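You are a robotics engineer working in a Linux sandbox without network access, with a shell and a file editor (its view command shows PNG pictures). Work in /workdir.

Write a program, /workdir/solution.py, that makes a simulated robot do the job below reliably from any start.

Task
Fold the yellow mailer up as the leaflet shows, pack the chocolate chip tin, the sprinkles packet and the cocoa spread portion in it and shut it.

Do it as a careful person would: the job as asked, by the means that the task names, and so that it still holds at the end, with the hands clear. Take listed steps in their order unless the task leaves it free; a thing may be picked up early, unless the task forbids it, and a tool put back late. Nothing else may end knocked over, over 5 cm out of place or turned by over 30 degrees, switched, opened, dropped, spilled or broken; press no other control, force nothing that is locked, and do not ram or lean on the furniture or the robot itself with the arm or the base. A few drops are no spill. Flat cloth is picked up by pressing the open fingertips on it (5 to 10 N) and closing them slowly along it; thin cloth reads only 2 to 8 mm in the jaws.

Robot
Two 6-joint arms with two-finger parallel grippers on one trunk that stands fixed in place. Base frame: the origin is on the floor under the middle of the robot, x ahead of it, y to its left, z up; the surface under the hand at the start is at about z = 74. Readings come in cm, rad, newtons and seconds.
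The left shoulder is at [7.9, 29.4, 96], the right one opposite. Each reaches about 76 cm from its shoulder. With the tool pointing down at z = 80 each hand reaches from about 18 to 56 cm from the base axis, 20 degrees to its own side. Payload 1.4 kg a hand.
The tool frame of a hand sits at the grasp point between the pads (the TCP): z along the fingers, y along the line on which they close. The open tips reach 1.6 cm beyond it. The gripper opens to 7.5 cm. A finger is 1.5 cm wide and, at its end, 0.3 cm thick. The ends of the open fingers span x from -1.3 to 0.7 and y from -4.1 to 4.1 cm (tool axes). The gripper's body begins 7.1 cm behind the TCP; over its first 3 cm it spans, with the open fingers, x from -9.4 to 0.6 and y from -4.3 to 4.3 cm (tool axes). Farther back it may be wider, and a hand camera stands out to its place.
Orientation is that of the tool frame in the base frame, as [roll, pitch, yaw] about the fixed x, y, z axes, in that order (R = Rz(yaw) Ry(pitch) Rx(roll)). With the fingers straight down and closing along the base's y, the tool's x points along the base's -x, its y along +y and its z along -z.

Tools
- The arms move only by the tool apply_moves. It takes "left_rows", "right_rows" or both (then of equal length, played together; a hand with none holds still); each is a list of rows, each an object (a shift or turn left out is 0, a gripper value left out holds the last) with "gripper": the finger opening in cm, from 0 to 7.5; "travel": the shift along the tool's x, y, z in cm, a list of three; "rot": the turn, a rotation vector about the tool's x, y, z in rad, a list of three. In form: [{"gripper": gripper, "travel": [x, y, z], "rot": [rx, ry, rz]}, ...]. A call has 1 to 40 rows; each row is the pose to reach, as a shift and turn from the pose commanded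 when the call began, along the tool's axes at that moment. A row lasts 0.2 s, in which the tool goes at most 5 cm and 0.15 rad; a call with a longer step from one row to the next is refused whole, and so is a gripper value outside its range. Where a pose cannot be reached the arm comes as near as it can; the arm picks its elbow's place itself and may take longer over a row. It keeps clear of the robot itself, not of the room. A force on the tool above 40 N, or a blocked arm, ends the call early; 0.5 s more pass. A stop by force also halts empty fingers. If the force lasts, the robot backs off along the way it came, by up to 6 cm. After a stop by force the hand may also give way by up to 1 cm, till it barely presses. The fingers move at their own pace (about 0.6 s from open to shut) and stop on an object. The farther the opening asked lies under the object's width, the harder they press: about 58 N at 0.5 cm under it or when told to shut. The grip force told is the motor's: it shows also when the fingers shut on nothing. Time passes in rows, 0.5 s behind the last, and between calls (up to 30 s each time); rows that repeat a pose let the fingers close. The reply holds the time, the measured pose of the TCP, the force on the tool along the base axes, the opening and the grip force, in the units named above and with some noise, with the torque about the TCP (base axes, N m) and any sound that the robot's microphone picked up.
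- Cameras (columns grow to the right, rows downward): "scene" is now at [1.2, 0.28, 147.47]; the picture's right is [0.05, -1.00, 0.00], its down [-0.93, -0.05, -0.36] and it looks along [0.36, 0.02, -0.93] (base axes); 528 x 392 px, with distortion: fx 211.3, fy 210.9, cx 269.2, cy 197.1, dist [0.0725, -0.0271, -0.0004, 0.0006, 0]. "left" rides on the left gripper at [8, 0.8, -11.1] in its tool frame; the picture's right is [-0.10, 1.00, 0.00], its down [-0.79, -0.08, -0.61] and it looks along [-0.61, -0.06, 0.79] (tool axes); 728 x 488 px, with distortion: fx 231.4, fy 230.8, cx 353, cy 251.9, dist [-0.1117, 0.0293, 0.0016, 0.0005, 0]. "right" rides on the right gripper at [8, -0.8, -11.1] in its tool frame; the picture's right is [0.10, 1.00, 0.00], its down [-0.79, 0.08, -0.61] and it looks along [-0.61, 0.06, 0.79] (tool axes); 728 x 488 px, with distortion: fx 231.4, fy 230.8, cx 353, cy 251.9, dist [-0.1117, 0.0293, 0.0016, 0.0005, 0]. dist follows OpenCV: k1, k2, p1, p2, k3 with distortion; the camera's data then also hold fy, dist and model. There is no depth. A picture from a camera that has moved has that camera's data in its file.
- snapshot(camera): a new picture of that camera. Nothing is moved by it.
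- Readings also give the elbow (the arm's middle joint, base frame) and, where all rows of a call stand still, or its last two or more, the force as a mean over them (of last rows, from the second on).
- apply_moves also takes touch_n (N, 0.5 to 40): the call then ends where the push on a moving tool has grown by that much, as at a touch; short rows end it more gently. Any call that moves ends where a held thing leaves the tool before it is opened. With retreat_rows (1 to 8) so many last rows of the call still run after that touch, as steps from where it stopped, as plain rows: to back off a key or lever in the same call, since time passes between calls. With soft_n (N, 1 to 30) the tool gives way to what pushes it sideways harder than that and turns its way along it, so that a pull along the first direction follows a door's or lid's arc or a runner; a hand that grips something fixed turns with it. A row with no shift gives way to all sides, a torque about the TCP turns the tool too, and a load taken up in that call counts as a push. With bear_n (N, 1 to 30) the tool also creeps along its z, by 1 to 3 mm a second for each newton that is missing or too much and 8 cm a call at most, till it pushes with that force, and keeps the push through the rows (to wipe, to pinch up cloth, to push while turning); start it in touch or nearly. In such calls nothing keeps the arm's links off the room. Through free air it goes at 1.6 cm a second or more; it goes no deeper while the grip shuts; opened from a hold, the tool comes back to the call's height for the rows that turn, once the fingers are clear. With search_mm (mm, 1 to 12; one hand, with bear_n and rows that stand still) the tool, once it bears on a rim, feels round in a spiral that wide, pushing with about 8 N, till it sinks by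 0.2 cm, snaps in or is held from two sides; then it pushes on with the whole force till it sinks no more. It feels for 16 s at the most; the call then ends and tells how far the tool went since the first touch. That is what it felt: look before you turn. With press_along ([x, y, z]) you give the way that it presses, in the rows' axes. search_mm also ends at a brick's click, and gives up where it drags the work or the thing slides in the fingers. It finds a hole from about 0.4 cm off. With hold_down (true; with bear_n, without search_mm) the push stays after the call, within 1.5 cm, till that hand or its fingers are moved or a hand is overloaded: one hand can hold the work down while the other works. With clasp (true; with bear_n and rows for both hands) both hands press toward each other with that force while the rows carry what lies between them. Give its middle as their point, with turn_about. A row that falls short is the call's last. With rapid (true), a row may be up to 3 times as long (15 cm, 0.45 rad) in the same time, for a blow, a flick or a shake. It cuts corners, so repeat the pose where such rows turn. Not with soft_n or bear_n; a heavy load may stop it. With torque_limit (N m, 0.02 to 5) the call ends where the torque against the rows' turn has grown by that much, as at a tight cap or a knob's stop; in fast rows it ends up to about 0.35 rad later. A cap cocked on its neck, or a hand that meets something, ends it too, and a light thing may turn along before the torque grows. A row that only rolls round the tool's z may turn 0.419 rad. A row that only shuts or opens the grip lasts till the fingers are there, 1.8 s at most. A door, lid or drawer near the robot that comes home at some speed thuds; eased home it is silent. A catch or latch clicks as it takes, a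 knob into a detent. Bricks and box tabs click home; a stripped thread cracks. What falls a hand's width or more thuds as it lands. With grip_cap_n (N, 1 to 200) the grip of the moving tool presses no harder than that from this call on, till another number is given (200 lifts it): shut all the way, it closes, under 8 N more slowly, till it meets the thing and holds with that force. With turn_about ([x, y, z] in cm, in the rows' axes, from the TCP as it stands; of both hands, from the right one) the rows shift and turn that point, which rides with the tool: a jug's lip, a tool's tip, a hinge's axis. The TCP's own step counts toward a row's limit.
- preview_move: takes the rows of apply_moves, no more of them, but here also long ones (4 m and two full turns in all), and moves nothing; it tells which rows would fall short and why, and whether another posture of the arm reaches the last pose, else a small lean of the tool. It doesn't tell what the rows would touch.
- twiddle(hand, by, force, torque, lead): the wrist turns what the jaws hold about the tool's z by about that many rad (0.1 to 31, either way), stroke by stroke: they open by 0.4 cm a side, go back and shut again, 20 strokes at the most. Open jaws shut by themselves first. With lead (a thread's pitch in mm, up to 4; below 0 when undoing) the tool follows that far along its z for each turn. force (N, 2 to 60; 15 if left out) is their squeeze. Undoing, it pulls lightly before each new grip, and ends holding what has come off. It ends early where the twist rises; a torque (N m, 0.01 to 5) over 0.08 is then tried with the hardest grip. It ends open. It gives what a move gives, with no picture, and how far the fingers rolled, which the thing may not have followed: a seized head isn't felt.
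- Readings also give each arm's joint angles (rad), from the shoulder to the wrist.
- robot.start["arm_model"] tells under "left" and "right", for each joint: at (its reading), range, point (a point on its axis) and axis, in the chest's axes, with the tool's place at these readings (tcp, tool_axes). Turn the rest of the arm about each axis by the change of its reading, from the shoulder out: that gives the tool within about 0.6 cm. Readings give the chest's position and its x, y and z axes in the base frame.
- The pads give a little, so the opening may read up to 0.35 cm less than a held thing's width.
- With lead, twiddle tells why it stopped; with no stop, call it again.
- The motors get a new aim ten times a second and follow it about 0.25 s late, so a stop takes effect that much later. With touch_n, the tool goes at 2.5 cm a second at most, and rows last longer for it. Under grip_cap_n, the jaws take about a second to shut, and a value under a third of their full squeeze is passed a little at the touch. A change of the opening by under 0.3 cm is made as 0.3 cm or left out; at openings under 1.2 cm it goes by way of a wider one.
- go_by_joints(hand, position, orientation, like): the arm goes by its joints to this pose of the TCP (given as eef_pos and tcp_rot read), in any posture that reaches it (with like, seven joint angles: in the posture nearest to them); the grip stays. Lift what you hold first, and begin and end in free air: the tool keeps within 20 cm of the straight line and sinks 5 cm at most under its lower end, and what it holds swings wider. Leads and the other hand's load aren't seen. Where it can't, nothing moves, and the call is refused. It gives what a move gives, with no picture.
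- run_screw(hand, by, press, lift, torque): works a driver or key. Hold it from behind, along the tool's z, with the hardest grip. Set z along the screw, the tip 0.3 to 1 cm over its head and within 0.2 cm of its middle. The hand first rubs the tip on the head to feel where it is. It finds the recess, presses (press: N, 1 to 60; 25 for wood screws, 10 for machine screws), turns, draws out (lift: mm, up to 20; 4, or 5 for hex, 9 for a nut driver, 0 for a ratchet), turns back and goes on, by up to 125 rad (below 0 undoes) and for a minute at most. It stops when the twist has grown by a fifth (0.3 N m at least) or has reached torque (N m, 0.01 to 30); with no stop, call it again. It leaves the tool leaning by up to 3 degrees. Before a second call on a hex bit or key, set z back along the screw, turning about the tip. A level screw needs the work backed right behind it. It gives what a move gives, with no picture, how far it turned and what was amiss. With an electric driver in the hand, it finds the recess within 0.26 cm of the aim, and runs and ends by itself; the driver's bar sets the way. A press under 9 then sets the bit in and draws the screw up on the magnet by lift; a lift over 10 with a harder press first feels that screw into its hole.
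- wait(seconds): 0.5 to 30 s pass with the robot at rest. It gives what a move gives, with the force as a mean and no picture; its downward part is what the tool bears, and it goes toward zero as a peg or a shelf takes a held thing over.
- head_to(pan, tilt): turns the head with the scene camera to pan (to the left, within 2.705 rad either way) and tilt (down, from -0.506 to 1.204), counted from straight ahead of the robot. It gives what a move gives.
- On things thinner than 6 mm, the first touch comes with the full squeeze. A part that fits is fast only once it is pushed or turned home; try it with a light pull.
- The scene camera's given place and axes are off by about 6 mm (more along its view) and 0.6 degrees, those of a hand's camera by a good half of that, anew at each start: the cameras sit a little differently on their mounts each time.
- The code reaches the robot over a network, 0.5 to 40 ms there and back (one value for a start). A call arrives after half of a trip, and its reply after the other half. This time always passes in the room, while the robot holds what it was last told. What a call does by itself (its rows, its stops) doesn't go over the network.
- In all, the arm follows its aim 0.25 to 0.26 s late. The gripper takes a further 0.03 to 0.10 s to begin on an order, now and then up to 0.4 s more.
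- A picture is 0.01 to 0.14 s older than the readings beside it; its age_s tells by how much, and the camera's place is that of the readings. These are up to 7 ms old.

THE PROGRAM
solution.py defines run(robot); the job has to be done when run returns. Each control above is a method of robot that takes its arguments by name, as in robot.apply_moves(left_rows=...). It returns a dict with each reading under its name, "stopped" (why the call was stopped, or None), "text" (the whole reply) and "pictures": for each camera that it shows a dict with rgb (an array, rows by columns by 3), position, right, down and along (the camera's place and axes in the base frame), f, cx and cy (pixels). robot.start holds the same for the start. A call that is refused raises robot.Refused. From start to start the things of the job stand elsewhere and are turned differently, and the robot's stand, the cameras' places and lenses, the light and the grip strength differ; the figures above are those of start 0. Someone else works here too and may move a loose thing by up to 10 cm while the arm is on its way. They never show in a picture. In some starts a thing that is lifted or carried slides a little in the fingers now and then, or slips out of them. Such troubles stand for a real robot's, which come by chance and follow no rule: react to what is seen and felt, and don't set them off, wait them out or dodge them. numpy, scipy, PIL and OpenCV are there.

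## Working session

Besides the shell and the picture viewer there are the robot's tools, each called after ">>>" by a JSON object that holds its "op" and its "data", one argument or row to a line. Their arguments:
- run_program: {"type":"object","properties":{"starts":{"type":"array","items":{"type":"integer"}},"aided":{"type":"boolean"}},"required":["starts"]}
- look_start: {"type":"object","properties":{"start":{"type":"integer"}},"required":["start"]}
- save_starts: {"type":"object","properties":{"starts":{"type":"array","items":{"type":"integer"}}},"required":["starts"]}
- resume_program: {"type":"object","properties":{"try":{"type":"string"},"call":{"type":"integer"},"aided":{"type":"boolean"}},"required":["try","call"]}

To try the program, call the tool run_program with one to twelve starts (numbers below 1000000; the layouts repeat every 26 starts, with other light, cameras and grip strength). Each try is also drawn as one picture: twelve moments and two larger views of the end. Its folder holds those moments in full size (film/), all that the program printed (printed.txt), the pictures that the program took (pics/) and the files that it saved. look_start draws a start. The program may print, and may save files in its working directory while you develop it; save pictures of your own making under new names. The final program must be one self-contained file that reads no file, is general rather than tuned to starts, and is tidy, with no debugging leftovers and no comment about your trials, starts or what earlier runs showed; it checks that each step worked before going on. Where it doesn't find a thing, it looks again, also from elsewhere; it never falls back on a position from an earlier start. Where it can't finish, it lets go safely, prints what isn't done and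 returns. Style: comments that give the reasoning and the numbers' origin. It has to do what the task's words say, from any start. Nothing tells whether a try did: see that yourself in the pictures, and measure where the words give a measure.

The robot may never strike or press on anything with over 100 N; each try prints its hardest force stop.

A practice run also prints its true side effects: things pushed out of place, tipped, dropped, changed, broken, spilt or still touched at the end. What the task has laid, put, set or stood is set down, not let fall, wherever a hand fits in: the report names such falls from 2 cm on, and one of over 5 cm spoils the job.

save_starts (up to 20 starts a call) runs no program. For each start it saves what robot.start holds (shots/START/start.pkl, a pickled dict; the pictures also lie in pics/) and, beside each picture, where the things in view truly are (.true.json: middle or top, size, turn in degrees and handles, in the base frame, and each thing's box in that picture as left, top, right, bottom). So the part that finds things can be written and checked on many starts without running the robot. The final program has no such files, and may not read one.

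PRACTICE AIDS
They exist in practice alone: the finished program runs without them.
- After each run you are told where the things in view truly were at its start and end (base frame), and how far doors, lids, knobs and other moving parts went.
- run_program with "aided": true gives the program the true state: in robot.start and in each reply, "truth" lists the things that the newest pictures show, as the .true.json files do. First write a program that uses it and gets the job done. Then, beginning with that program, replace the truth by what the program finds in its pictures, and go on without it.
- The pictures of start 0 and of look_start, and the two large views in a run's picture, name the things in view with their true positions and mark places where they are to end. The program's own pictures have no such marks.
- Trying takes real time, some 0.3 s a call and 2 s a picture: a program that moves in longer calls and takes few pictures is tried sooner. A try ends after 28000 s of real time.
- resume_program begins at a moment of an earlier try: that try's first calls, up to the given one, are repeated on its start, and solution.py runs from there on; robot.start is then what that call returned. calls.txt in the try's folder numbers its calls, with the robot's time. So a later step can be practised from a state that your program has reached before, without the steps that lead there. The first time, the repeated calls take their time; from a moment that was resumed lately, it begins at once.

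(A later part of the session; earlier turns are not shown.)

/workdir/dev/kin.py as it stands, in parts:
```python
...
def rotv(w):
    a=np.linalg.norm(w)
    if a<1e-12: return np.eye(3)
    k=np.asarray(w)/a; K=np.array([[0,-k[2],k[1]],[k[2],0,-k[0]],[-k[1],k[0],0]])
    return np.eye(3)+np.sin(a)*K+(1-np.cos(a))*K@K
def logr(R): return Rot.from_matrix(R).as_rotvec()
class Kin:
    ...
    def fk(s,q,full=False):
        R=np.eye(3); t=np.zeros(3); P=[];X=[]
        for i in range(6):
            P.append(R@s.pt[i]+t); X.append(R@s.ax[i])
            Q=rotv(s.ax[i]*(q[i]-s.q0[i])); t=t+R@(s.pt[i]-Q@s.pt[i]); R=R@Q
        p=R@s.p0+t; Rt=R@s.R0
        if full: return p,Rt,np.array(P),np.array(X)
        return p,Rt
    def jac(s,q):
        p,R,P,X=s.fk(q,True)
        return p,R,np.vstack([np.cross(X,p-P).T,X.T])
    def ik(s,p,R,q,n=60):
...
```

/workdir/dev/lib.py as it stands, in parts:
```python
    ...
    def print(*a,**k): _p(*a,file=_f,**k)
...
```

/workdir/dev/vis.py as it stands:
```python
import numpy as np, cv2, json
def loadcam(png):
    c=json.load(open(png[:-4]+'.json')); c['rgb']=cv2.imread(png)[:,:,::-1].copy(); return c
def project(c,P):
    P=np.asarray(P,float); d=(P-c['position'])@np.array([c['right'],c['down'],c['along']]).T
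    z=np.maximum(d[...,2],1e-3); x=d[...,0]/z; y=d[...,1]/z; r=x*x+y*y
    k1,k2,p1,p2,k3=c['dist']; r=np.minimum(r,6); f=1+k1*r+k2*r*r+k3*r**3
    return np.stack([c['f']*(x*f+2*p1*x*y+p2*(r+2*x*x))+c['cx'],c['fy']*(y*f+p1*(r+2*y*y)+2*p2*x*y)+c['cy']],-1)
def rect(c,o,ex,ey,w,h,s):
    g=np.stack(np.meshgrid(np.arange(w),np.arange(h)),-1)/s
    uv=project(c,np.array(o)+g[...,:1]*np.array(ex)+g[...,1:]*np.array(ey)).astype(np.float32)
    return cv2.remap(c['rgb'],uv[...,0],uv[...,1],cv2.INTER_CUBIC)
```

View /workdir/v/a.png

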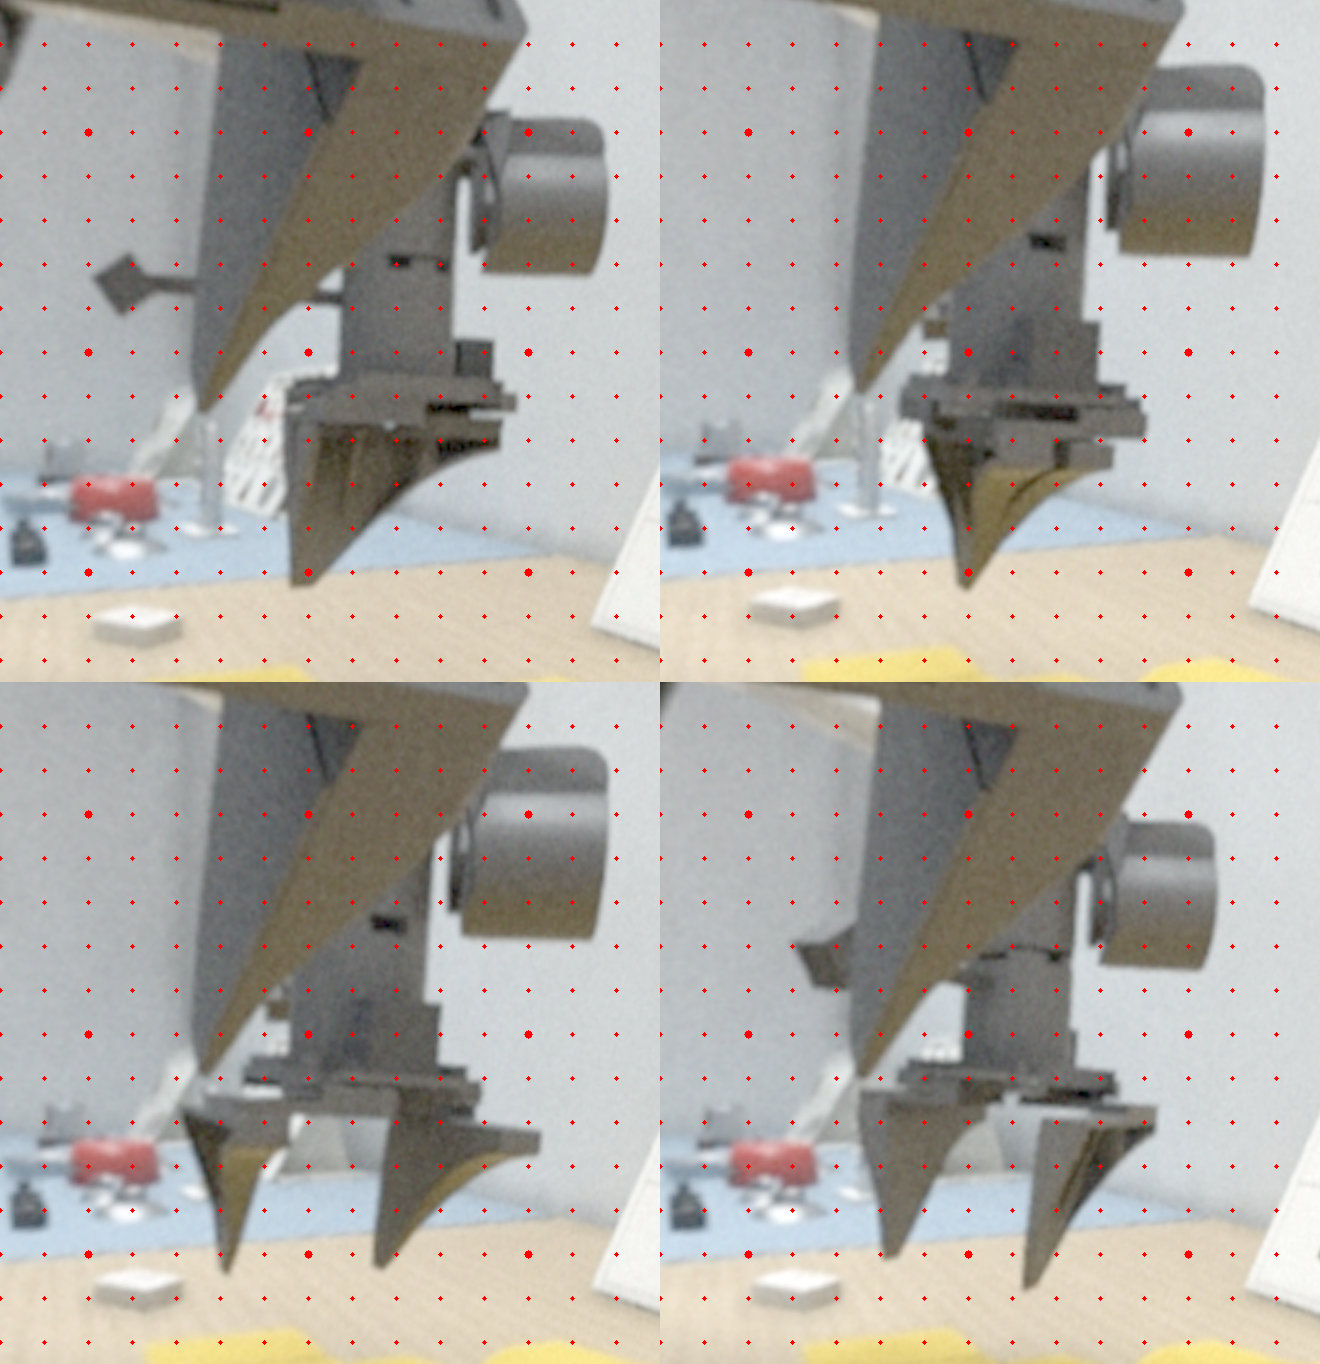

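```bash
cd /workdir; mkdir -p src
cat > dev/t7.py <<'E'
# geometry + free camera poses on the flat blank
exec(open('dev/kin.py').read()); exec(open('dev/vis.py').read())
import glob,pickle
from scipy.ndimage import map_coordinates
np.set_printoptions(precision=2,suppress=True,linewidth=200)
half=np.array([(0,-10.6),(.7,-10.9),(1,-11.55),(9.35,-11.55),(9.6,-11.3),(11.9,-11.2),(14.3,-9.7),(14.3,-6.3),(13.8,-5.8),(13.7,-5.5),(15.6,-5.5),(15.6,-5.3),(21.9,-5.05),(21.9,5.05),(15.6,5.3),(15.6,5.5),(13.7,5.5),(13.8,5.8),(14.3,6.3),(14.3,9.7),(11.9,11.2),(9.35,11.4),(8.75,11.75),(10.5,12.4),(12.2,14),(13.8,16.6),(13.8,20.9),(8.75,22.5),(8.2,22.6),(8.2,26.3),(6.5,28),(0,28)])
def yellow(rgb):
    f=cv2.GaussianBlur(rgb.astype(np.float32),(0,0),.7); return (np.minimum(f[...,0],f[...,1]*1.15)-f[...,2])/(f[...,0]+20),f.max(2)
def samples(half,ds=.5):
    P=np.vstack([half,half[::-1][1:-1]*[-1,1]]); o=[]
    for a,b in zip(P,np.roll(P,-1,0)):
        l=np.linalg.norm(b-a)
        if l<1.4: continue
        n=int((l-.6)/ds)+1
        for t in np.linspace(.3/l,1-.3/l,n): o.append([*(a+(b-a)*t),*((b-a)/l)])
    return np.array(o)
def fitcam(c,C,M,half):
    c=dict(c); Y,V=yellow(c['rgb']); s=samples(half); P=C+np.c_[s[:,:2],np.full(len(s),.075)]@M.T; T=np.c_[s[:,2:],0*s[:,0]]@M.T; N=np.cross(T,[0,0,1])
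    R=np.array([c['right'],c['down'],c['along']]); p=np.array(c['position'],float)
    for rng in (40,30,20,14,8,5,4,3,3):
        c['position']=p; c['right'],c['down'],c['along']=R
        uv=project(c,P); t=project(c,P+.01*T)-uv; n=np.c_[-t[:,1],t[:,0]]; n/=np.linalg.norm(n,axis=1)[:,None]+1e-12
        n*=np.sign(((project(c,P+.01*N)-uv)*n).sum(1))[:,None]
        k=np.arange(-rng-2,rng+2.1,.5); g=uv[:,None]+k[None,:,None]*n[:,None]
        y=map_coordinates(Y,[g[...,1],g[...,0]],order=1,cval=np.nan); v=map_coordinates(V,[g[...,1],g[...,0]],order=1,cval=0)
        d=y[:,:-4]-y[:,4:]; d[~np.isfinite(d)]=0; d[(v[:,4:]<90)|(v[:,:-4]<90)|~(y[:,:-4]>.45)]=0
        i=np.clip((d*np.exp(-(k[2:-2]/rng/1.5)**2)).argmax(1),1,d.shape[1]-2); a=np.arange(len(d)); d0,d1,d2=d[a,i-1],d[a,i],d[a,i+1]
        off=k[2:-2][i]+.5*np.clip(.5*(d0-d2)/np.minimum(d0-2*d1+d2,-1e-6),-1,1); ok=(d1>.12)&((P-p)@R[2]>3)
        G=np.stack([((project(c,P+.01*e)-uv)*n).sum(1)/.01 for e in np.eye(3)],1)
        off-=.075*abs(G[:,2])
        J=np.c_[-G,-np.cross(P-p,G)][ok]; r=off[ok]; x=np.zeros(6)
        for _ in range(8):
            e=r-J@x; w=1/(1+(e/max(.5,rng/6))**2); H=(J.T*w)@J+np.diag([1,1,1,400,400,400])*(3 if rng>10 else .01); x=np.linalg.solve(H,(J.T*w)@r)
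        p=p+x[:3]; R=R@rotv(x[3:]).T
    c['position']=p; c['right'],c['down'],c['along']=R
    return c,ok.sum(),np.median(abs(e))
if __name__=='__main__':
    L=[l for l in pickle.load(open(glob.glob('runs/017*/log.pkl')[0],'rb')) if 'snap' in l]
    fs=[f for f in sorted(glob.glob('runs/017*/pics/*.png')) if '/000_' not in f]
    a=np.radians(-93.3); M=rotv([0,0,a]); C=np.array([42.88,2.33,74.]); out=[]
    for f,l in list(zip(fs,L))[:35]:
        c=loadcam(f); c2,n,e=fitcam(c,C,M,half); h=l['snap']
        R0=np.array([c['right'],c['down'],c['along']]).T; R1=np.array([c2['right'],c2['down'],c2['along']]).T; dR=R1@R0.T
        t=''
        if h!='scene':
            p=np.array(l['last'][h+'_eef_pos']); t=c2['position']+dR@(p-c['position'])-p; Rt=Rot.from_euler('xyz',l['last'][h+'_tcp_rot']).as_matrix(); t=f"tcp {t} | tool {Rt.T@t} {Rt.T@np.degrees(logr(dR))}"
        print(f[-14:-4],n,round(e,2),'drot',np.degrees(logr(dR)).round(1),t); out.append((c,c2,l))
    pickle.dump(out,open('v/cams017.pkl','wb'))
E
python3 dev/t7.py
```

```text
/002_scene 274 0.2 drot [-0.8  0.2  0.4] 
s/004_left 249 0.47 drot [ 1.1  2.1 -2. ] tcp [0.07 0.02 0.26] | tool [-0.07  0.02 -0.25] [-1.03  2.09  2.04]
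s/006_left 209 0.46 drot [ 1.4  2.1 -2. ] tcp [0.26 0.53 0.08] | tool [-0.25  0.53 -0.08] [-1.4   2.15  2.05]
s/009_left 177 0.46 drot [ 1.9  2.3 -2.1] tcp [-0.58 -0.11 -0.05] | tool [ 0.43 -0.39 -0.14] [0.4  2.86 2.1 ]
s/011_left 188 0.44 drot [ 0.4  1.3 -1.7] tcp [ 0.16 -0.11  0.15] | tool [-0.16 -0.18 -0.02] [-0.32  2.15  0.1 ]
s/013_left 157 0.4 drot [ 0.4  1.  -1.6] tcp [ 0.01  0.26 -0.2 ] | tool [-0.01  0.33 -0.01] [-0.41  1.78  0.59]
s/016_left 194 0.47 drot [ 1.5  2.9 -2. ] tcp [0.   0.39 0.05] | tool [ 0.39  0.01 -0.05] [2.83 1.54 1.96]
s/018_left 155 0.19 drot [ 1.6  1.8 -2.4] tcp [-0.17  0.73 -0.28] | tool [ 0.77 -0.18 -0.11] [2.78 1.55 1.21]
s/020_left 179 0.38 drot [ 3.9  2.3 -1.8] tcp [ 0.32  0.6  -0.55] | tool [ 0.61 -0.16  0.61] [2.35 1.54 4.05]
s/023_left 168 0.45 drot [ 3.7  3.  -2. ] tcp [-0.18 -0.11 -0.66] | tool [-0.11 -0.59  0.33] [3.01 1.17 4.03]
s/026_left 168 0.36 drot [ 1.1  1.4 -2.6] tcp [ 0.08  0.71 -0.34] | tool [-0.64  0.29  0.35] [-1.69 -0.24  2.63]
s/028_left 159 0.38 drot [ 1.   2.5 -2.2] tcp [0.18 0.13 0.3 ] | tool [-0.12  0.18 -0.3 ] [-0.16  2.66  2.23]
s/031_left 225 0.37 drot [ 0.3  1.7 -2.2] tcp [ 0.05 -0.16  0.31] | tool [-0.06 -0.29 -0.19] [-0.3   2.59  1.07]
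s/033_left 174 0.43 drot [ 0.5  2.8 -2.2] tcp [0.15 0.09 0.35] | tool [-0.15  0.09 -0.35] [-0.48  2.79  2.17]
s/035_left 142 0.5 drot [ 0.7  2.8 -2.1] tcp [0.01 0.11 0.45] | tool [-0.01  0.11 -0.45] [-0.66  2.8   2.09]
s/038_left 140 0.52 drot [ 0.5  2.7 -2.1] tcp [0.05 0.1  0.74] | tool [-0.05  0.1  -0.74] [-0.48  2.66  2.08]
s/040_left 221 0.48 drot [ 0.6  2.9 -2.3] tcp [0.29 0.02 0.32] | tool [-0.28  0.02 -0.33] [-0.64  2.9   2.26]
/041_scene 243 0.22 drot [-1.   0.3  0.3] 
/045_right 243 0.38 drot [-0.6 -0.1 -1. ] tcp [-0.26  0.51  0.23] | tool [ 0.26  0.51 -0.23] [ 0.61 -0.08  1.  ]
/047_right 198 0.44 drot [-0.1  0.1 -0.8] tcp [-0.11 -0.07 -0.03] | tool [ 0.11 -0.07  0.02] [0.13 0.06 0.83]
/049_right 180 0.39 drot [-0.7  0.3 -0.9] tcp [-0.91  0.19  0.23] | tool [ 0.53  0.61 -0.5 ] [0.81 0.63 0.62]
/052_right 198 0.31 drot [-0.5  0.7 -0.3] tcp [-0.32  0.08  0.39] | tool [ 0.31  0.36 -0.2 ] [0.54 0.22 0.69]
/054_right 175 0.35 drot [-0.5  0.4 -0.8] tcp [-0.38 -0.06  0.21] | tool [ 0.38  0.09 -0.2 ] [ 0.52 -0.23  0.83]
/057_right 212 0.45 drot [-1.1  0.1 -1.1] tcp [-0.34 -0.34  0.19] | tool [ 0.35  0.34 -0.18] [-0.04  1.06  1.09]
/059_right 169 0.35 drot [-1.2  0.3 -0.6] tcp [-0.46 -0.34 -0.15] | tool [ 0.37  0.46 -0.03] [0.07 1.17 0.67]
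/061_right 179 0.38 drot [-0.4  0.3 -0.8] tcp [-0.26 -0.42 -0.24] | tool [ 0.42  0.35 -0.02] [-0.24  0.89  0.26]
/064_right 172 0.36 drot [-0.5  0.4 -0.5] tcp [-0.62 -0.1  -0.25] | tool [ 0.11  0.61 -0.27] [-0.35  0.77 -0.  ]
/067_right 155 0.31 drot [-0.4 -0.3 -0.6] tcp [0.13 0.48 0.01] | tool [ 0.35  0.36 -0.02] [-0.06 -0.44  0.57]
/069_right 149 0.25 drot [-0.5  0.3 -0.8] tcp [-0.3   0.35  0.24] | tool [ 0.17  0.42 -0.24] [0.38 0.44 0.83]
/072_right 239 0.36 drot [-0.5  0.6 -0.4] tcp [-0.31  0.26  0.46] | tool [ 0.31  0.45 -0.27] [0.53 0.28 0.63]
/074_right 152 0.36 drot [-0.7  0.1 -1.1] tcp [-0.17  0.26  0.37] | tool [ 0.17  0.27 -0.37] [0.7  0.05 1.07]
/076_right 127 0.35 drot [-0.6  0.3 -1.1] tcp [-0.21  0.23  0.42] | tool [ 0.21  0.23 -0.42] [0.57 0.29 1.08]
/079_right 128 0.31 drot [-0.4  0.2 -1.1] tcp [-0.17  0.25  0.62] | tool [ 0.17  0.25 -0.62] [0.42 0.23 1.07]
/081_right 204 0.43 drot [-0.5  0.4 -0.8] tcp [-0.05  0.34  0.25] | tool [ 0.05  0.33 -0.25] [0.45 0.37 0.8 ]
/082_scene 269 0.23 drot [-0.9  0.2  0.3] 
```

```bash
cd /workdir; cat > dev/t8.py <<'E'
exec(open('dev/kin.py').read()); exec(open('dev/vis.py').read())
import pickle
np.set_printoptions(precision=2,suppress=True,linewidth=200)
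O=pickle.load(open('v/cams017.pkl','rb'))
a=np.radians(-93.3); M=rotv([0,0,a]); C=np.array([42.88,2.33,74.08]); S=30
acc=[];W=[]
for c,c2,l in O:
    if l['snap']=='scene': continue
    for s in(1,-1):
        o=C+M@[-s,29,0]; im=rect(c2,o,s*M[:,0],-M[:,1],24*S,42*S,S).astype(np.float32)
        g=np.stack(np.meshgrid(np.arange(24*S),np.arange(42*S)),-1)/S; P=o+g[...,:1]*s*M[:,0]-g[...,1:]*M[:,1]
        d=np.linalg.norm(P-c2['position'],axis=-1); w=((c2['position'][2]-74)/d**3)**2*(im.max(2)>110)*((P-c2['position'])@c2['along']/d>.5)
        w=cv2.erode(w.astype(np.float32),np.ones((15,15))); acc=im*w[...,None]+(acc if len(acc) else 0); W=w+(W if len(W) else 0)
im=np.clip(acc/(W[...,None]+1e-20),0,255).astype(np.uint8).copy()
for u in range(-1,24):
    for v in range(-13,30): cv2.circle(im,((u+1)*S,(29-v)*S),1 if u%5 or v%5 else 3,(0,0,255),-1)
cv2.imwrite('v/a.png',im[:,:,::-1])
# error model
from scipy.optimize import least_squares
st=pickle.load(open('shots/4/start.pkl','rb'))
for h in('left','right'):
    k=Kin(st,h); Z=[o for o in O if o[2]['snap']==h]
    def res(x,pr=False):
        r=[]
        for c,c2,l in Z:
            q=np.array(l['last'][h+'_joint angles'])[[0,1,3,4,5,6]]; p,R,J=k.jac(q); pr_=np.array(l['last'][h+'_eef_pos']); Rr=Rot.from_euler('xyz',l['last'][h+'_tcp_rot']).as_matrix()
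            _,_,P,X=k.fk(q,True); F=np.array(l['last'][h+'_wrist_force'])*(l['last'][h+'_wrist_force'][2]>8)
            tau=(np.cross(p-8*R[:,2]-P,[0,0,-10])*X).sum(1)/100+J[:3].T@F/100
            dq=x[:6]+np.r_[[x[12]]*3,[x[13]]*3]*tau
            d=J@dq; w=d[3:]+R@x[9:12]; t=d[:3]+R@x[6:9]+x[14:17]+np.cross(R@x[9:12],pr_-c['position']); w=w+x[17:20]; t=t+np.cross(x[17:20],p-[40,0,74])
            R0=np.array([c['right'],c['down'],c['along']]).T; R1=np.array([c2['right'],c2['down'],c2['along']]).T; dR=R1@R0.T
            e=np.r_[c2['position']+dR@(pr_-c['position'])-pr_-t,np.degrees(logr(dR)-w)]
            if pr: print(e,(p-pr_))
            r+=list(e/[.1,.1,.1,.2,.2,.2])
        return np.r_[r,x/np.r_[[.05]*6,[.3]*3,[.006]*3,.01,.05,[1]*3,[.03]*3]]
    x=least_squares(res,np.zeros(20)).x; print(h,'dq',np.degrees(x[:6]),'mount',x[6:9],np.degrees(x[9:12]),'flex',x[12:14]*1000,'base',x[14:17],np.degrees(x[17:])); res(x,True)
E
python3 dev/t8.py
```

```text
left dq [-0.47 -0.6   1.42  2.12 -0.23 -1.96] mount [-0.14 -0.1  -0.35] [0.48 0.12 0.06] flex [0.71 6.3 ] base [ 1.22 -0.61 -0.08] [ 0.28 -0.52 -0.65]
[-0.   -0.03  0.05  0.24 -0.37  0.19] [-0.02  0.02  0.03]
[ 0.08  0.08 -0.05 -0.   -0.04  0.16] [-0.05  0.07 -0.02]
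[-0.29 -0.12  0.14  0.41 -0.36  0.25] [-0.02  0.08 -0.04]
[-0.02 -0.13  0.03  0.15  0.33 -0.02] [ 0.02  0.04 -0.02]
[-0.22  0.14 -0.22 -0.2  -0.29  0.27] [-0.03  0.   -0.04]
[-0.    0.16 -0.13 -0.25  0.08  0.22] [-0.01  0.06 -0.06]
[-0.02  0.27 -0.09 -0.28 -0.04 -0.18] [0.03 0.01 0.03]
[ 0.22 -0.03  0.04 -0.13  0.02 -0.11] [-0.01 -0.   -0.04]
[-0.08 -0.25  0.14  0.22 -0.01 -0.28] [-0.03 -0.01  0.01]
[ 0.06  0.11 -0.3  -0.45 -0.52 -0.42] [0.01 0.01 0.  ]
[ 0.14 -0.19  0.1  -0.06  0.02 -0.02] [0.02 0.02 0.02]
[ 0.01 -0.11  0.05  0.17  0.14 -0.12] [-0.   -0.   -0.02]
[ 0.09  0.03  0.02 -0.13  0.26 -0.  ] [-0.03  0.02 -0.02]
[-0.07  0.03  0.09  0.04  0.3   0.11] [-0.04 -0.    0.01]
[-0.09  0.    0.13 -0.15  0.26  0.12] [-0.02  0.01  0.01]
[ 0.19  0.01 -0.01  0.02  0.4  -0.08] [-0.06  0.04 -0.02]
right dq [-0.24 -0.49  0.87 -0.2  -0.17  0.78] mount [ 0.16  0.19 -0.34] [-0.18  0.36 -0.05] flex [0.62 5.19] base [ 0.29  0.17 -0.11] [-0.69 -0.52  0.06]
[ 0.04  0.04  0.02 -0.1  -0.21 -0.09] [ 0.03  0.03 -0.01]
[ 0.12 -0.37 -0.12  0.47 -0.07  0.08] [-0.01  0.05 -0.01]
[-0.3   0.06  0.1  -0.27 -0.24 -0.2 ] [ 0.03 -0.01 -0.01]
[-0.03  0.05  0.01  0.05  0.17  0.03] [0.03 0.02 0.02]
[-0.16 -0.13 -0.11  0.12 -0.18 -0.34] [0.03 0.03 0.01]
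[-0.03 -0.15 -0.02 -0.07 -0.03 -0.16] [-0.01  0.03  0.  ]
[-0.08  0.04 -0.09 -0.01 -0.22  0.08] [ 0.02 -0.01 -0.05]
[ 0.19 -0.01  0.03  0.14  0.03  0.02] [-0.01  0.05 -0.01]
[-0.08  0.16 -0.03 -0.01  0.    0.26] [-0.03  0.01 -0.02]
[ 0.07  0.18 -0.06  0.1  -0.12  0.36] [ 0.05  0.02 -0.01]
[0.09 0.11 0.08 0.1  0.16 0.09] [-0.02 -0.01 -0.03]
[-0.03  0.1   0.03  0.    0.15  0.17] [-0.02  0.05  0.02]
[ 0.05 -0.02  0.06 -0.22 -0.08 -0.16] [0.04 0.   0.01]
[-0.   -0.02  0.09 -0.09  0.17 -0.16] [ 0.01 -0.01 -0.11]
[-0.02 -0.    0.06  0.04  0.22 -0.14] [ 0.02 -0.04  0.01]
[ 0.19 -0.03 -0.05  0.03  0.25  0.12] [ 0.04  0.05 -0.01]
```

View /workdir/v/a.png

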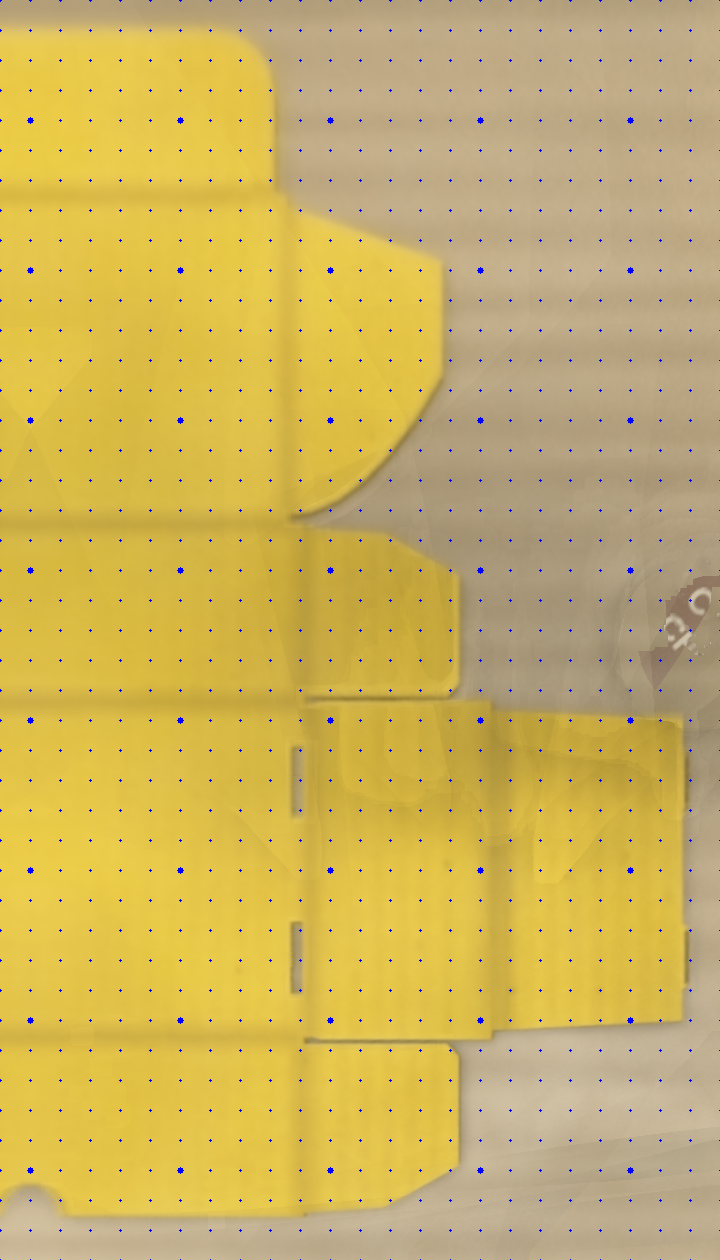

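```bash
cd /workdir
cat > dev/t9.py <<'E'
exec(open('dev/kin.py').read())
import pickle,glob
np.set_printoptions(precision=2,suppress=True,linewidth=200)
st=pickle.load(open('shots/4/start.pkl','rb'))
L=[l for l in pickle.load(open(glob.glob('runs/017*/log.pkl')[0],'rb')) if 'cmd' in l]
for h in('left','right'):
    k=Kin(st,h); prev=None
    for l in L:
        p,R=l['cmd'][h]
        if prev is not None and np.allclose(prev[0],p) and np.allclose(prev[1],R): continue
        q=np.array(l['r'][h+'_joint angles'])[[0,1,3,4,5,6]]; qc,e=k.ik(p,R,q)
        if prev is not None:
            pb=p+(prev[0]-p)*.15; Rb=R@rotv(.15*logr(R.T@prev[1])); qb,_=k.ik(pb,Rb,qc)
            print(h[0],l['n'],'dq',np.degrees(qc-qb).round(1),'err',np.degrees(q-qc),'pos',np.array(l['r'][h+'_eef_pos'])-p)
        prev=(p,R)
E
python3 dev/t9.py | head -36
```

```text
l 3 dq [ 4.5  6.8 -8.3  1.5  0.   4.5] err [-0.12 -0.47  0.13 -0.2   0.3  -0.33] pos [0.14 0.14 0.19]
l 5 dq [ 1.8  1.3  0.7 -2.   0.   1.8] err [-0.14 -0.81 -0.48  0.64  0.13 -0.52] pos [ 0.27 -0.02  0.74]
l 7 dq [-2.9  0.4  0.2 -3.8 -2.7 -6.9] err [ 0.37  0.49  0.31 -0.08  0.63  0.49] pos [-0.28 -0.15 -0.49]
l 9 dq [-1.   1.9  1.7 -1.9 -6.6  3.7] err [ 0.17 -0.63 -0.48  0.56  0.51 -0.86] pos [ 0.2  -0.05  0.45]
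l 11 dq [ 1.1  2.7 -6.4  3.5  1.7  1. ] err [-0.39 -0.82  0.37  0.36 -0.7  -0.56] pos [0.   0.23 0.66]
l 13 dq [ 3.1 -5.8 10.9 -6.1  6.5 -9.8] err [-0.25  1.41 -0.98  0.8  -0.39  0.57] pos [-0.1   0.07 -0.55]
l 15 dq [-0.5 -0.8  2.3 -3.9 -3.9  0.6] err [ 0.27  0.8  -0.66  0.8   0.48 -0.34] pos [-0.15 -0.01 -0.41]
l 17 dq [ 3.3  2.2  2.4 -5.4  9.3  0.3] err [-0.33 -0.77 -0.27  0.41 -0.64  0.02] pos [ 0.23 -0.12  0.5 ]
l 19 dq [-2.1  2.6 -6.1  2.8 -1.3 -1.8] err [ 0.36 -0.53  0.3  -0.34  0.62  0.38] pos [-0.07 -0.17  0.43]
l 21 dq [-1.7 -8.9 15.7 -7.9 -8.9 19.3] err [ 0.44  1.05 -0.89  0.5   0.53 -0.35] pos [-0.01 -0.15 -0.31]
l 23 dq [  0.2  -1.7   2.3  -0.7   0.  -11.8] err [-0.    0.82 -0.68  0.46  0.3   0.42] pos [ 0.08 -0.01 -0.16]
l 25 dq [-2.3  4.5 -4.9 -0.  -4.5  1.1] err [ 0.35 -0.76  0.61 -0.13  0.61 -0.39] pos [-0.16 -0.04  0.2 ]
l 27 dq [ 1.8  1.6 -2.4  2.2  4.3  1.7] err [-0.31 -0.86  0.68 -0.31 -0.67 -0.69] pos [0.03 0.06 0.38]
l 29 dq [-0.   0.6  0.2 -0.7  0.1  0. ] err [-0.2  -1.44 -0.49  1.17 -0.52 -0.29] pos [ 0.36 -0.11  1.21]
l 31 dq [-0.   0.7  0.2 -0.5  0.2  0. ] err [-0.2  -5.21 -2.41  4.45 -1.67 -0.17] pos [ 1.61 -0.93  4.53]
l 33 dq [-0.  -1.3 -2.5  3.2 -0.3  0. ] err [-0.31  1.21 -0.04  0.05 -0.22 -0.17] pos [-0.13  0.21 -0.78]
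l 36 dq [-7.8 -2.4 -2.   4.4  0.  -7.8] err [ 0.04  0.8  -0.11  0.19  0.3   0.07] pos [-0.04  0.01 -0.26]
l 72 dq [  4.3  11.4 -15.4   4.    0.    4.3] err [-0.23 -1.21  1.42 -0.47 -0.27 -0.15] pos [-0.15  0.15  0.36]
l 74 dq [  0.8  -2.1   3.8  -1.7   0.  -12.7] err [-0.33  0.79 -0.18 -0.01 -0.27  0.49] pos [-0.02  0.14 -0.52]
l 78 dq [-1.  -3.2  5.7 -2.6  0.  18.5] err [ 0.21  1.02 -0.67  0.49 -0.22 -0.57] pos [-0.16 -0.21 -0.41]
r 37 dq [ 4.5  6.8 -8.2  1.5 -0.   4.5] err [-0.43 -0.79  0.92 -0.68 -0.21 -0.5 ] pos [-0.01 -0.3   0.12]
r 39 dq [ 1.8  1.3  0.7 -2.  -0.   1.8] err [ 0.   -0.92 -0.12  0.27 -0.1  -0.29] pos [0.11 0.04 0.66]
r 41 dq [-2.9  0.4  0.2 -3.8 -2.7 -6.9] err [ 0.31  0.09 -0.52  0.63  0.75  0.51] pos [-0.04  0.08  0.13]
r 43 dq [-1.   1.9  1.7 -1.8 -6.6  3.7] err [ 0.23 -0.47 -0.68  0.69  0.57 -0.6 ] pos [0.21 0.04 0.38]
r 45 dq [ 1.1  2.6 -6.4  3.5  1.7  1. ] err [-0.23 -1.18  1.51 -0.94 -0.47 -0.43] pos [-0.1  -0.17  0.38]
r 47 dq [ 3.1 -5.7 10.8 -6.1  6.5 -9.8] err [-0.37  0.82 -0.53  0.6  -0.39  0.41] pos [-0.07 -0.26 -0.38]
r 49 dq [-0.5 -0.8  2.3 -3.9 -3.9  0.6] err [ 0.32  0.94 -0.42  0.42  0.6  -0.15] pos [-0.17  0.01 -0.54]
r 51 dq [ 3.3  2.2  2.4 -5.4  9.3  0.3] err [-0.3  -0.86 -0.29  0.56 -0.41 -0.21] pos [0.24 0.03 0.57]
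r 53 dq [-2.1  2.6 -6.1  2.8 -1.3 -1.8] err [ 0.12 -1.18  0.94 -0.63  0.34  0.27] pos [-0.1  -0.05  0.68]
r 55 dq [-1.7 -8.9 15.7 -7.9 -8.9 19.3] err [ 0.45  1.04 -1.06  1.02  0.53 -0.15] pos [-0.14  0.07 -0.22]
r 57 dq [  0.2  -1.7   2.3  -0.7   0.  -11.8] err [-0.02  0.98 -0.56  0.58  0.19  0.37] pos [-0.03 -0.06 -0.2 ]
r 59 dq [-2.3  4.5 -4.9 -0.  -4.5  1.1] err [ 0.18 -0.99  0.57  0.41  0.39 -0.31] pos [-0.23 -0.08  0.39]
r 61 dq [ 1.8  1.6 -2.4  2.2  4.3  1.7] err [-0.38 -0.62  0.27 -0.09 -0.27 -0.4 ] pos [ 0.09 -0.19  0.32]
r 63 dq [-0.   0.6  0.2 -0.7  0.1  0. ] err [-0.38 -1.43 -0.32  1.1  -0.52 -0.4 ] pos [ 0.28 -0.04  1.26]
r 65 dq [-0.   0.7  0.2 -0.5  0.2  0. ] err [-0.38 -5.43 -2.24  4.61 -1.67 -0.4 ] pos [1.53 0.79 4.63]
r 67 dq [-0.  -1.3 -2.5  3.2 -0.3  0. ] err [-0.27  0.72  0.69 -0.64 -0.1  -0.17] pos [-0.23 -0.3  -0.76]
```

```bash
cd /workdir
cat > src/a_geometry.py <<'E'
import cv2
import numpy as np
from scipy.ndimage import map_coordinates
from scipy.spatial.transform import Rotation

# Units are cm, N and degrees; joint angles and rotation vectors are in rad.
TABLE = 74.0
HANDS = ('left', 'right')
EX, EY, EZ = np.eye(3)


class Failed(Exception):
    """A step could not be made to work."""


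def vec(*values):
    return np.array(values, float)


def unit(v):
    return v / (np.linalg.norm(v, axis=-1, keepdims=True) + 1e-12)


def rotv(w):
    angle = np.sqrt(w[0] * w[0] + w[1] * w[1] + w[2] * w[2])
    if angle < 1e-12:
        return np.eye(3)
    x, y, z = np.asarray(w) / angle
    k = np.array([[0, -z, y], [z, 0, -x], [-y, x, 0]])
    return np.eye(3) + np.sin(angle) * k + (1 - np.cos(angle)) * k @ k


def logr(rot):
    return Rotation.from_matrix(rot).as_rotvec()


def turn(axis, degrees):
    return rotv(np.radians(degrees) * np.asarray(axis))


def wrap(degrees):
    return (degrees + 180.0) % 360.0 - 180.0


def sind(degrees):
    return np.sin(np.radians(degrees))


def cosd(degrees):
    return np.cos(np.radians(degrees))


def heading(degrees):
    return vec(cosd(degrees), sind(degrees), 0)


def bearing(v):
    return np.degrees(np.arctan2(v[1], v[0]))


class Kinematics:
    """One arm, as robot.start['arm_model'] gives it."""
    JOINTS = [0, 1, 3, 4, 5, 6]     # the third of the seven readings never moves

    def __init__(self, start, hand):
        model = start['arm_model'][hand]
        origin, axes = np.array(start['chest position']), np.array(start['chest axes'])
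        self.zero = np.array(model['at'])[self.JOINTS]
        self.limits = np.array(model['range'])[self.JOINTS]
        self.points = np.array(model['point'])[self.JOINTS] @ axes + origin
        self.axes = unit(np.array(model['axis'])[self.JOINTS] @ axes)
        self.tcp = np.array(model['tcp']) @ axes + origin
        self.tool = Rotation.from_matrix((np.array(model['tool_axes']) @ axes).T).as_matrix()

    def chain(self, q):
        """TCP, tool axes, and each joint's point and axis."""
        rot, shift, points, axes = np.eye(3), np.zeros(3), [], []
        for point, axis, angle in zip(self.points, self.axes, q - self.zero):
            points.append(rot @ point + shift)
            axes.append(rot @ axis)
            step = rotv(axis * angle)
            shift = shift + rot @ (point - step @ point)
            rot = rot @ step
        return rot @ self.tcp + shift, rot @ self.tool, np.array(points), np.array(axes)

    def pose(self, q):
        return self.chain(q)[:2]

    def jacobian(self, q):
        p, rot, points, axes = self.chain(q)
        return p, rot, np.vstack([np.cross(axes, p - points).T, axes.T])

    def solve(self, p, rot, q, margin=0.0):
        """Joint angles for a pose and what is left of the error (a radian counts as 20 cm)."""
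        for _ in range(40):
            at, axes, jac = self.jacobian(q)
            error = np.r_[p - at, 20 * logr(rot @ axes.T)]
            if np.linalg.norm(error) < 2e-3:
                break
            jac[3:] *= 20
            step = np.linalg.solve(jac.T @ jac + 0.3 * np.eye(6), jac.T @ error)
            step *= min(1, 0.5 / (abs(step).max() + 1e-9))
            q = np.clip(q + step, self.limits[:, 0] + margin, self.limits[:, 1] - margin)
        return q, np.linalg.norm(error)


# ---------------------------------------------------------------- the mailer
# The blank, measured in rectified hand-camera pictures. Its frame lies in the middle of the floor
# panel: u runs along the length, v toward the lid. Paired panels are keyed by (name, sign of u).
CARD = 0.15
HALF_LENGTH, HALF_DEPTH, HEIGHT = 9.57, 5.6, 6.0


def lay_out_blank():
    """For each panel: its parent, a point of its crease, the way it sticks out, its outline."""
    def both(half):
        return half + [(-u, v) for u, v in half[::-1]]

    panels = {
        'floor': (None, (0, 0), (0, 1), both([(9.57, -5.6), (9.57, 5.6)])),
        'front': ('floor', (0, -5.6), (0, -1), both([(9.35, -11.5), (9.35, -5.6)])),
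        'back': ('floor', (0, 5.6), (0, 1), both([(9.35, 5.6), (9.35, 11.6)])),
        'lid': ('back', (0, 11.6), (0, 1), both([(8.75, 11.6), (8.75, 22.57)])),
        'flap': ('lid', (0, 22.57), (0, 1),
                 both([(8.17, 22.57), (8.17, 26.2), (7.6, 27.5), (6.3, 28.08)])),
    }
    ear = [(9.35, 5.8), (13.9, 5.8), (14.3, 6.2), (14.3, 9.83), (11.93, 11.23), (9.35, 11.42)]
    wing = [(8.75, 11.75), (10, 12.05), (11, 12.67), (12, 13.67), (13, 15), (13.77, 16.4),
            (13.77, 20.27), (8.75, 22)]
    for s in (1, -1):
        for name, parent, outline in (
                ('front ear', 'front', [(u, -v) for u, v in ear]),
                ('back ear', 'back', ear),
                ('wing', 'lid', wing),
                ('outer', 'floor', [(9.57, -5.63), (15.6, -5.63), (15.6, 5.63), (9.57, 5.63)]),
                ('rim', ('outer', s), [(15.6, -5.33), (16.05, -5.33), (16.05, 5.33), (15.6, 5.33)]),
                ('inner', ('rim', s),
                 [(16.05, -5.33), (21.8, -5.08), (21.8, 5.08), (16.05, 5.33)])):
            panels[name, s] = (parent, (s * outline[0][0], 0), (s, 0),
                               [(s * u, v) for u, v in outline])
    return panels


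class Panel:
    def __init__(self, parent, crease, out, outline):
        self.parent = parent
        self.crease, self.out = vec(*crease, 0), vec(*out, 0)
        self.axis = np.cross(self.out, EZ)      # a positive angle folds the panel up
        corners = np.c_[np.array(outline, float), np.zeros(len(outline))]
        if np.cross(corners[1] - corners[0], corners[2] - corners[1])[2] < 0:
            corners = corners[::-1]
        self.corners = corners
        self.sides = np.roll(corners, -1, 0) - corners
        self.normals = unit(np.cross(self.sides, EZ))
        self.offsets = (self.normals * corners).sum(1)


PANELS = {name: Panel(*spec) for name, spec in lay_out_blank().items()}
HINGES = list(PANELS)[1:]


def lineage(name):
    """The hinges that move a panel."""
    return [] if name == 'floor' else lineage(PANELS[name].parent) + [name]


class Mailer:
    """The blank at a place, with its creases at given angles."""

    def __init__(self, centre, axes, angles):
        self.centre, self.axes, self.angles = centre, axes, angles
        self.yaw = bearing(axes[:, 0])
        self.frames = {'floor': (centre, axes)}
        for name in HINGES:
            panel = PANELS[name]
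            origin, rot = self.frames[panel.parent]
            folded = rot @ turn(panel.axis, angles[name])
            self.frames[name] = (origin + (rot - folded) @ panel.crease, folded)

    def at(self, u, v, z=0.0):
        return self.centre + self.axes @ vec(u, v, z)

    def on(self, name, points):
        """Where points of a panel, given as they lie in the flat blank, now are."""
        origin, rot = self.frames[name]
        return origin + np.asarray(points, float) @ rot.T

    def outline(self, name):
        return self.on(name, PANELS[name].corners)

    def bent(self, angles):
        return Mailer(self.centre, self.axes, {**self.angles, **angles})

    def moved(self, centre, yaw):
        return Mailer(vec(centre[0], centre[1], self.centre[2]), turn(EZ, yaw), self.angles)

    def trace(self, eye, targets):
        """The first panel (-1: none) on the ray to each target, and its depth (the target's is 1)."""
        first, depth = np.full(len(targets), -1), np.full(len(targets), np.inf)
        for i, (name, panel) in enumerate(PANELS.items()):
            origin, rot = self.frames[name]
            start, rays = (eye - origin) @ rot, (targets - eye) @ rot
            t = -start[2] / np.where(abs(rays[:, 2]) < 1e-9, 1e-9, rays[:, 2])
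            inside = ((start + t[:, None] * rays) @ panel.normals.T <= panel.offsets).all(1)
            hit = inside & (t > 0) & (t < depth)
            first[hit], depth[hit] = i, t[hit]
        return first, depth
E
cat > dev/t10.py <<'E'
exec(open('src/a_geometry.py').read()); exec(open('dev/vis.py').read())
import pickle
np.set_printoptions(precision=2,suppress=True,linewidth=200)
T=[];Z={'left':[],'right':[]}
for n in range(40):
    s=pickle.load(open(f'shots/{n}/start.pkl','rb'))
    for h in HANDS:
        c=s['pictures'][h]; p=np.array(s[h+'_eef_pos']); R=Rotation.from_euler('xyz',s[h+'_tcp_rot']).as_matrix(); row=[]
        for sg in(1,-1):
            uv=project(c,p+R@vec(.6,sg*(s[h+'_width']/2+.15),1.6)); x,y=np.round(uv).astype(int)
            crop=c['rgb'][y-25:y+25,x-25:x+25]
            if n<6: T.append(cv2.resize(crop,None,fx=3,fy=3,interpolation=cv2.INTER_NEAREST))
            g=cv2.GaussianBlur(crop.max(2).astype(np.float32),(0,0),.6); bg=np.median(g[:6]); dk=np.percentile(g[35:],10)
            if bg<dk+60: row+=[np.nan]*2; continue
            g=cv2.resize(g,None,fx=4,fy=4,interpolation=cv2.INTER_CUBIC); m=g<(bg+dk)/2; ys,xs=np.nonzero(m); top=ys.min()
            row+=[(xs[ys<top+8].mean()+.5)/4-.5+x-25-uv[0],(top)/4-.5+y-25-uv[1]]
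        Z[h].append(row)
    if n==0: print({h:((np.array(s['pictures'][h]['position'])-s[h+'_eef_pos'])@Rotation.from_euler('xyz',s[h+'_tcp_rot']).as_matrix()) for h in HANDS})
for h in HANDS:
    z=np.array(Z[h]); z[abs(z)>18]=np.nan; print(h,np.nanmean(z,0),np.nanmedian(z,0),np.nanstd(z,0),np.isfinite(z).sum(0),'sep',np.nanmedian(z[:,0]-z[:,2]),np.nanstd(z[:,0]-z[:,2]))
cv2.imwrite('v/a.png',np.vstack([np.hstack(T[i:i+8]) for i in(0,8,16)])[:,:,::-1])
E
python3 dev/t10.py
```

```text
{'left': array([  8.12,   0.78, -11.08]), 'right': array([  8.16,  -0.76, -11.11])}
left [ 2.14  0.01 -1.04  0.31] [ 1.76  0.2  -0.95  0.57] [5.56 4.12 3.93 4.37] [40 37 39 39] sep 1.9888926249170709 5.949185556678803
right [ 0.72 -0.17  1.01 -0.45] [0.02 0.19 0.63 0.69] [4.17 3.08 7.35 3.98] [39 38 35 28] sep 1.0866577992355815 7.653801885185225
```

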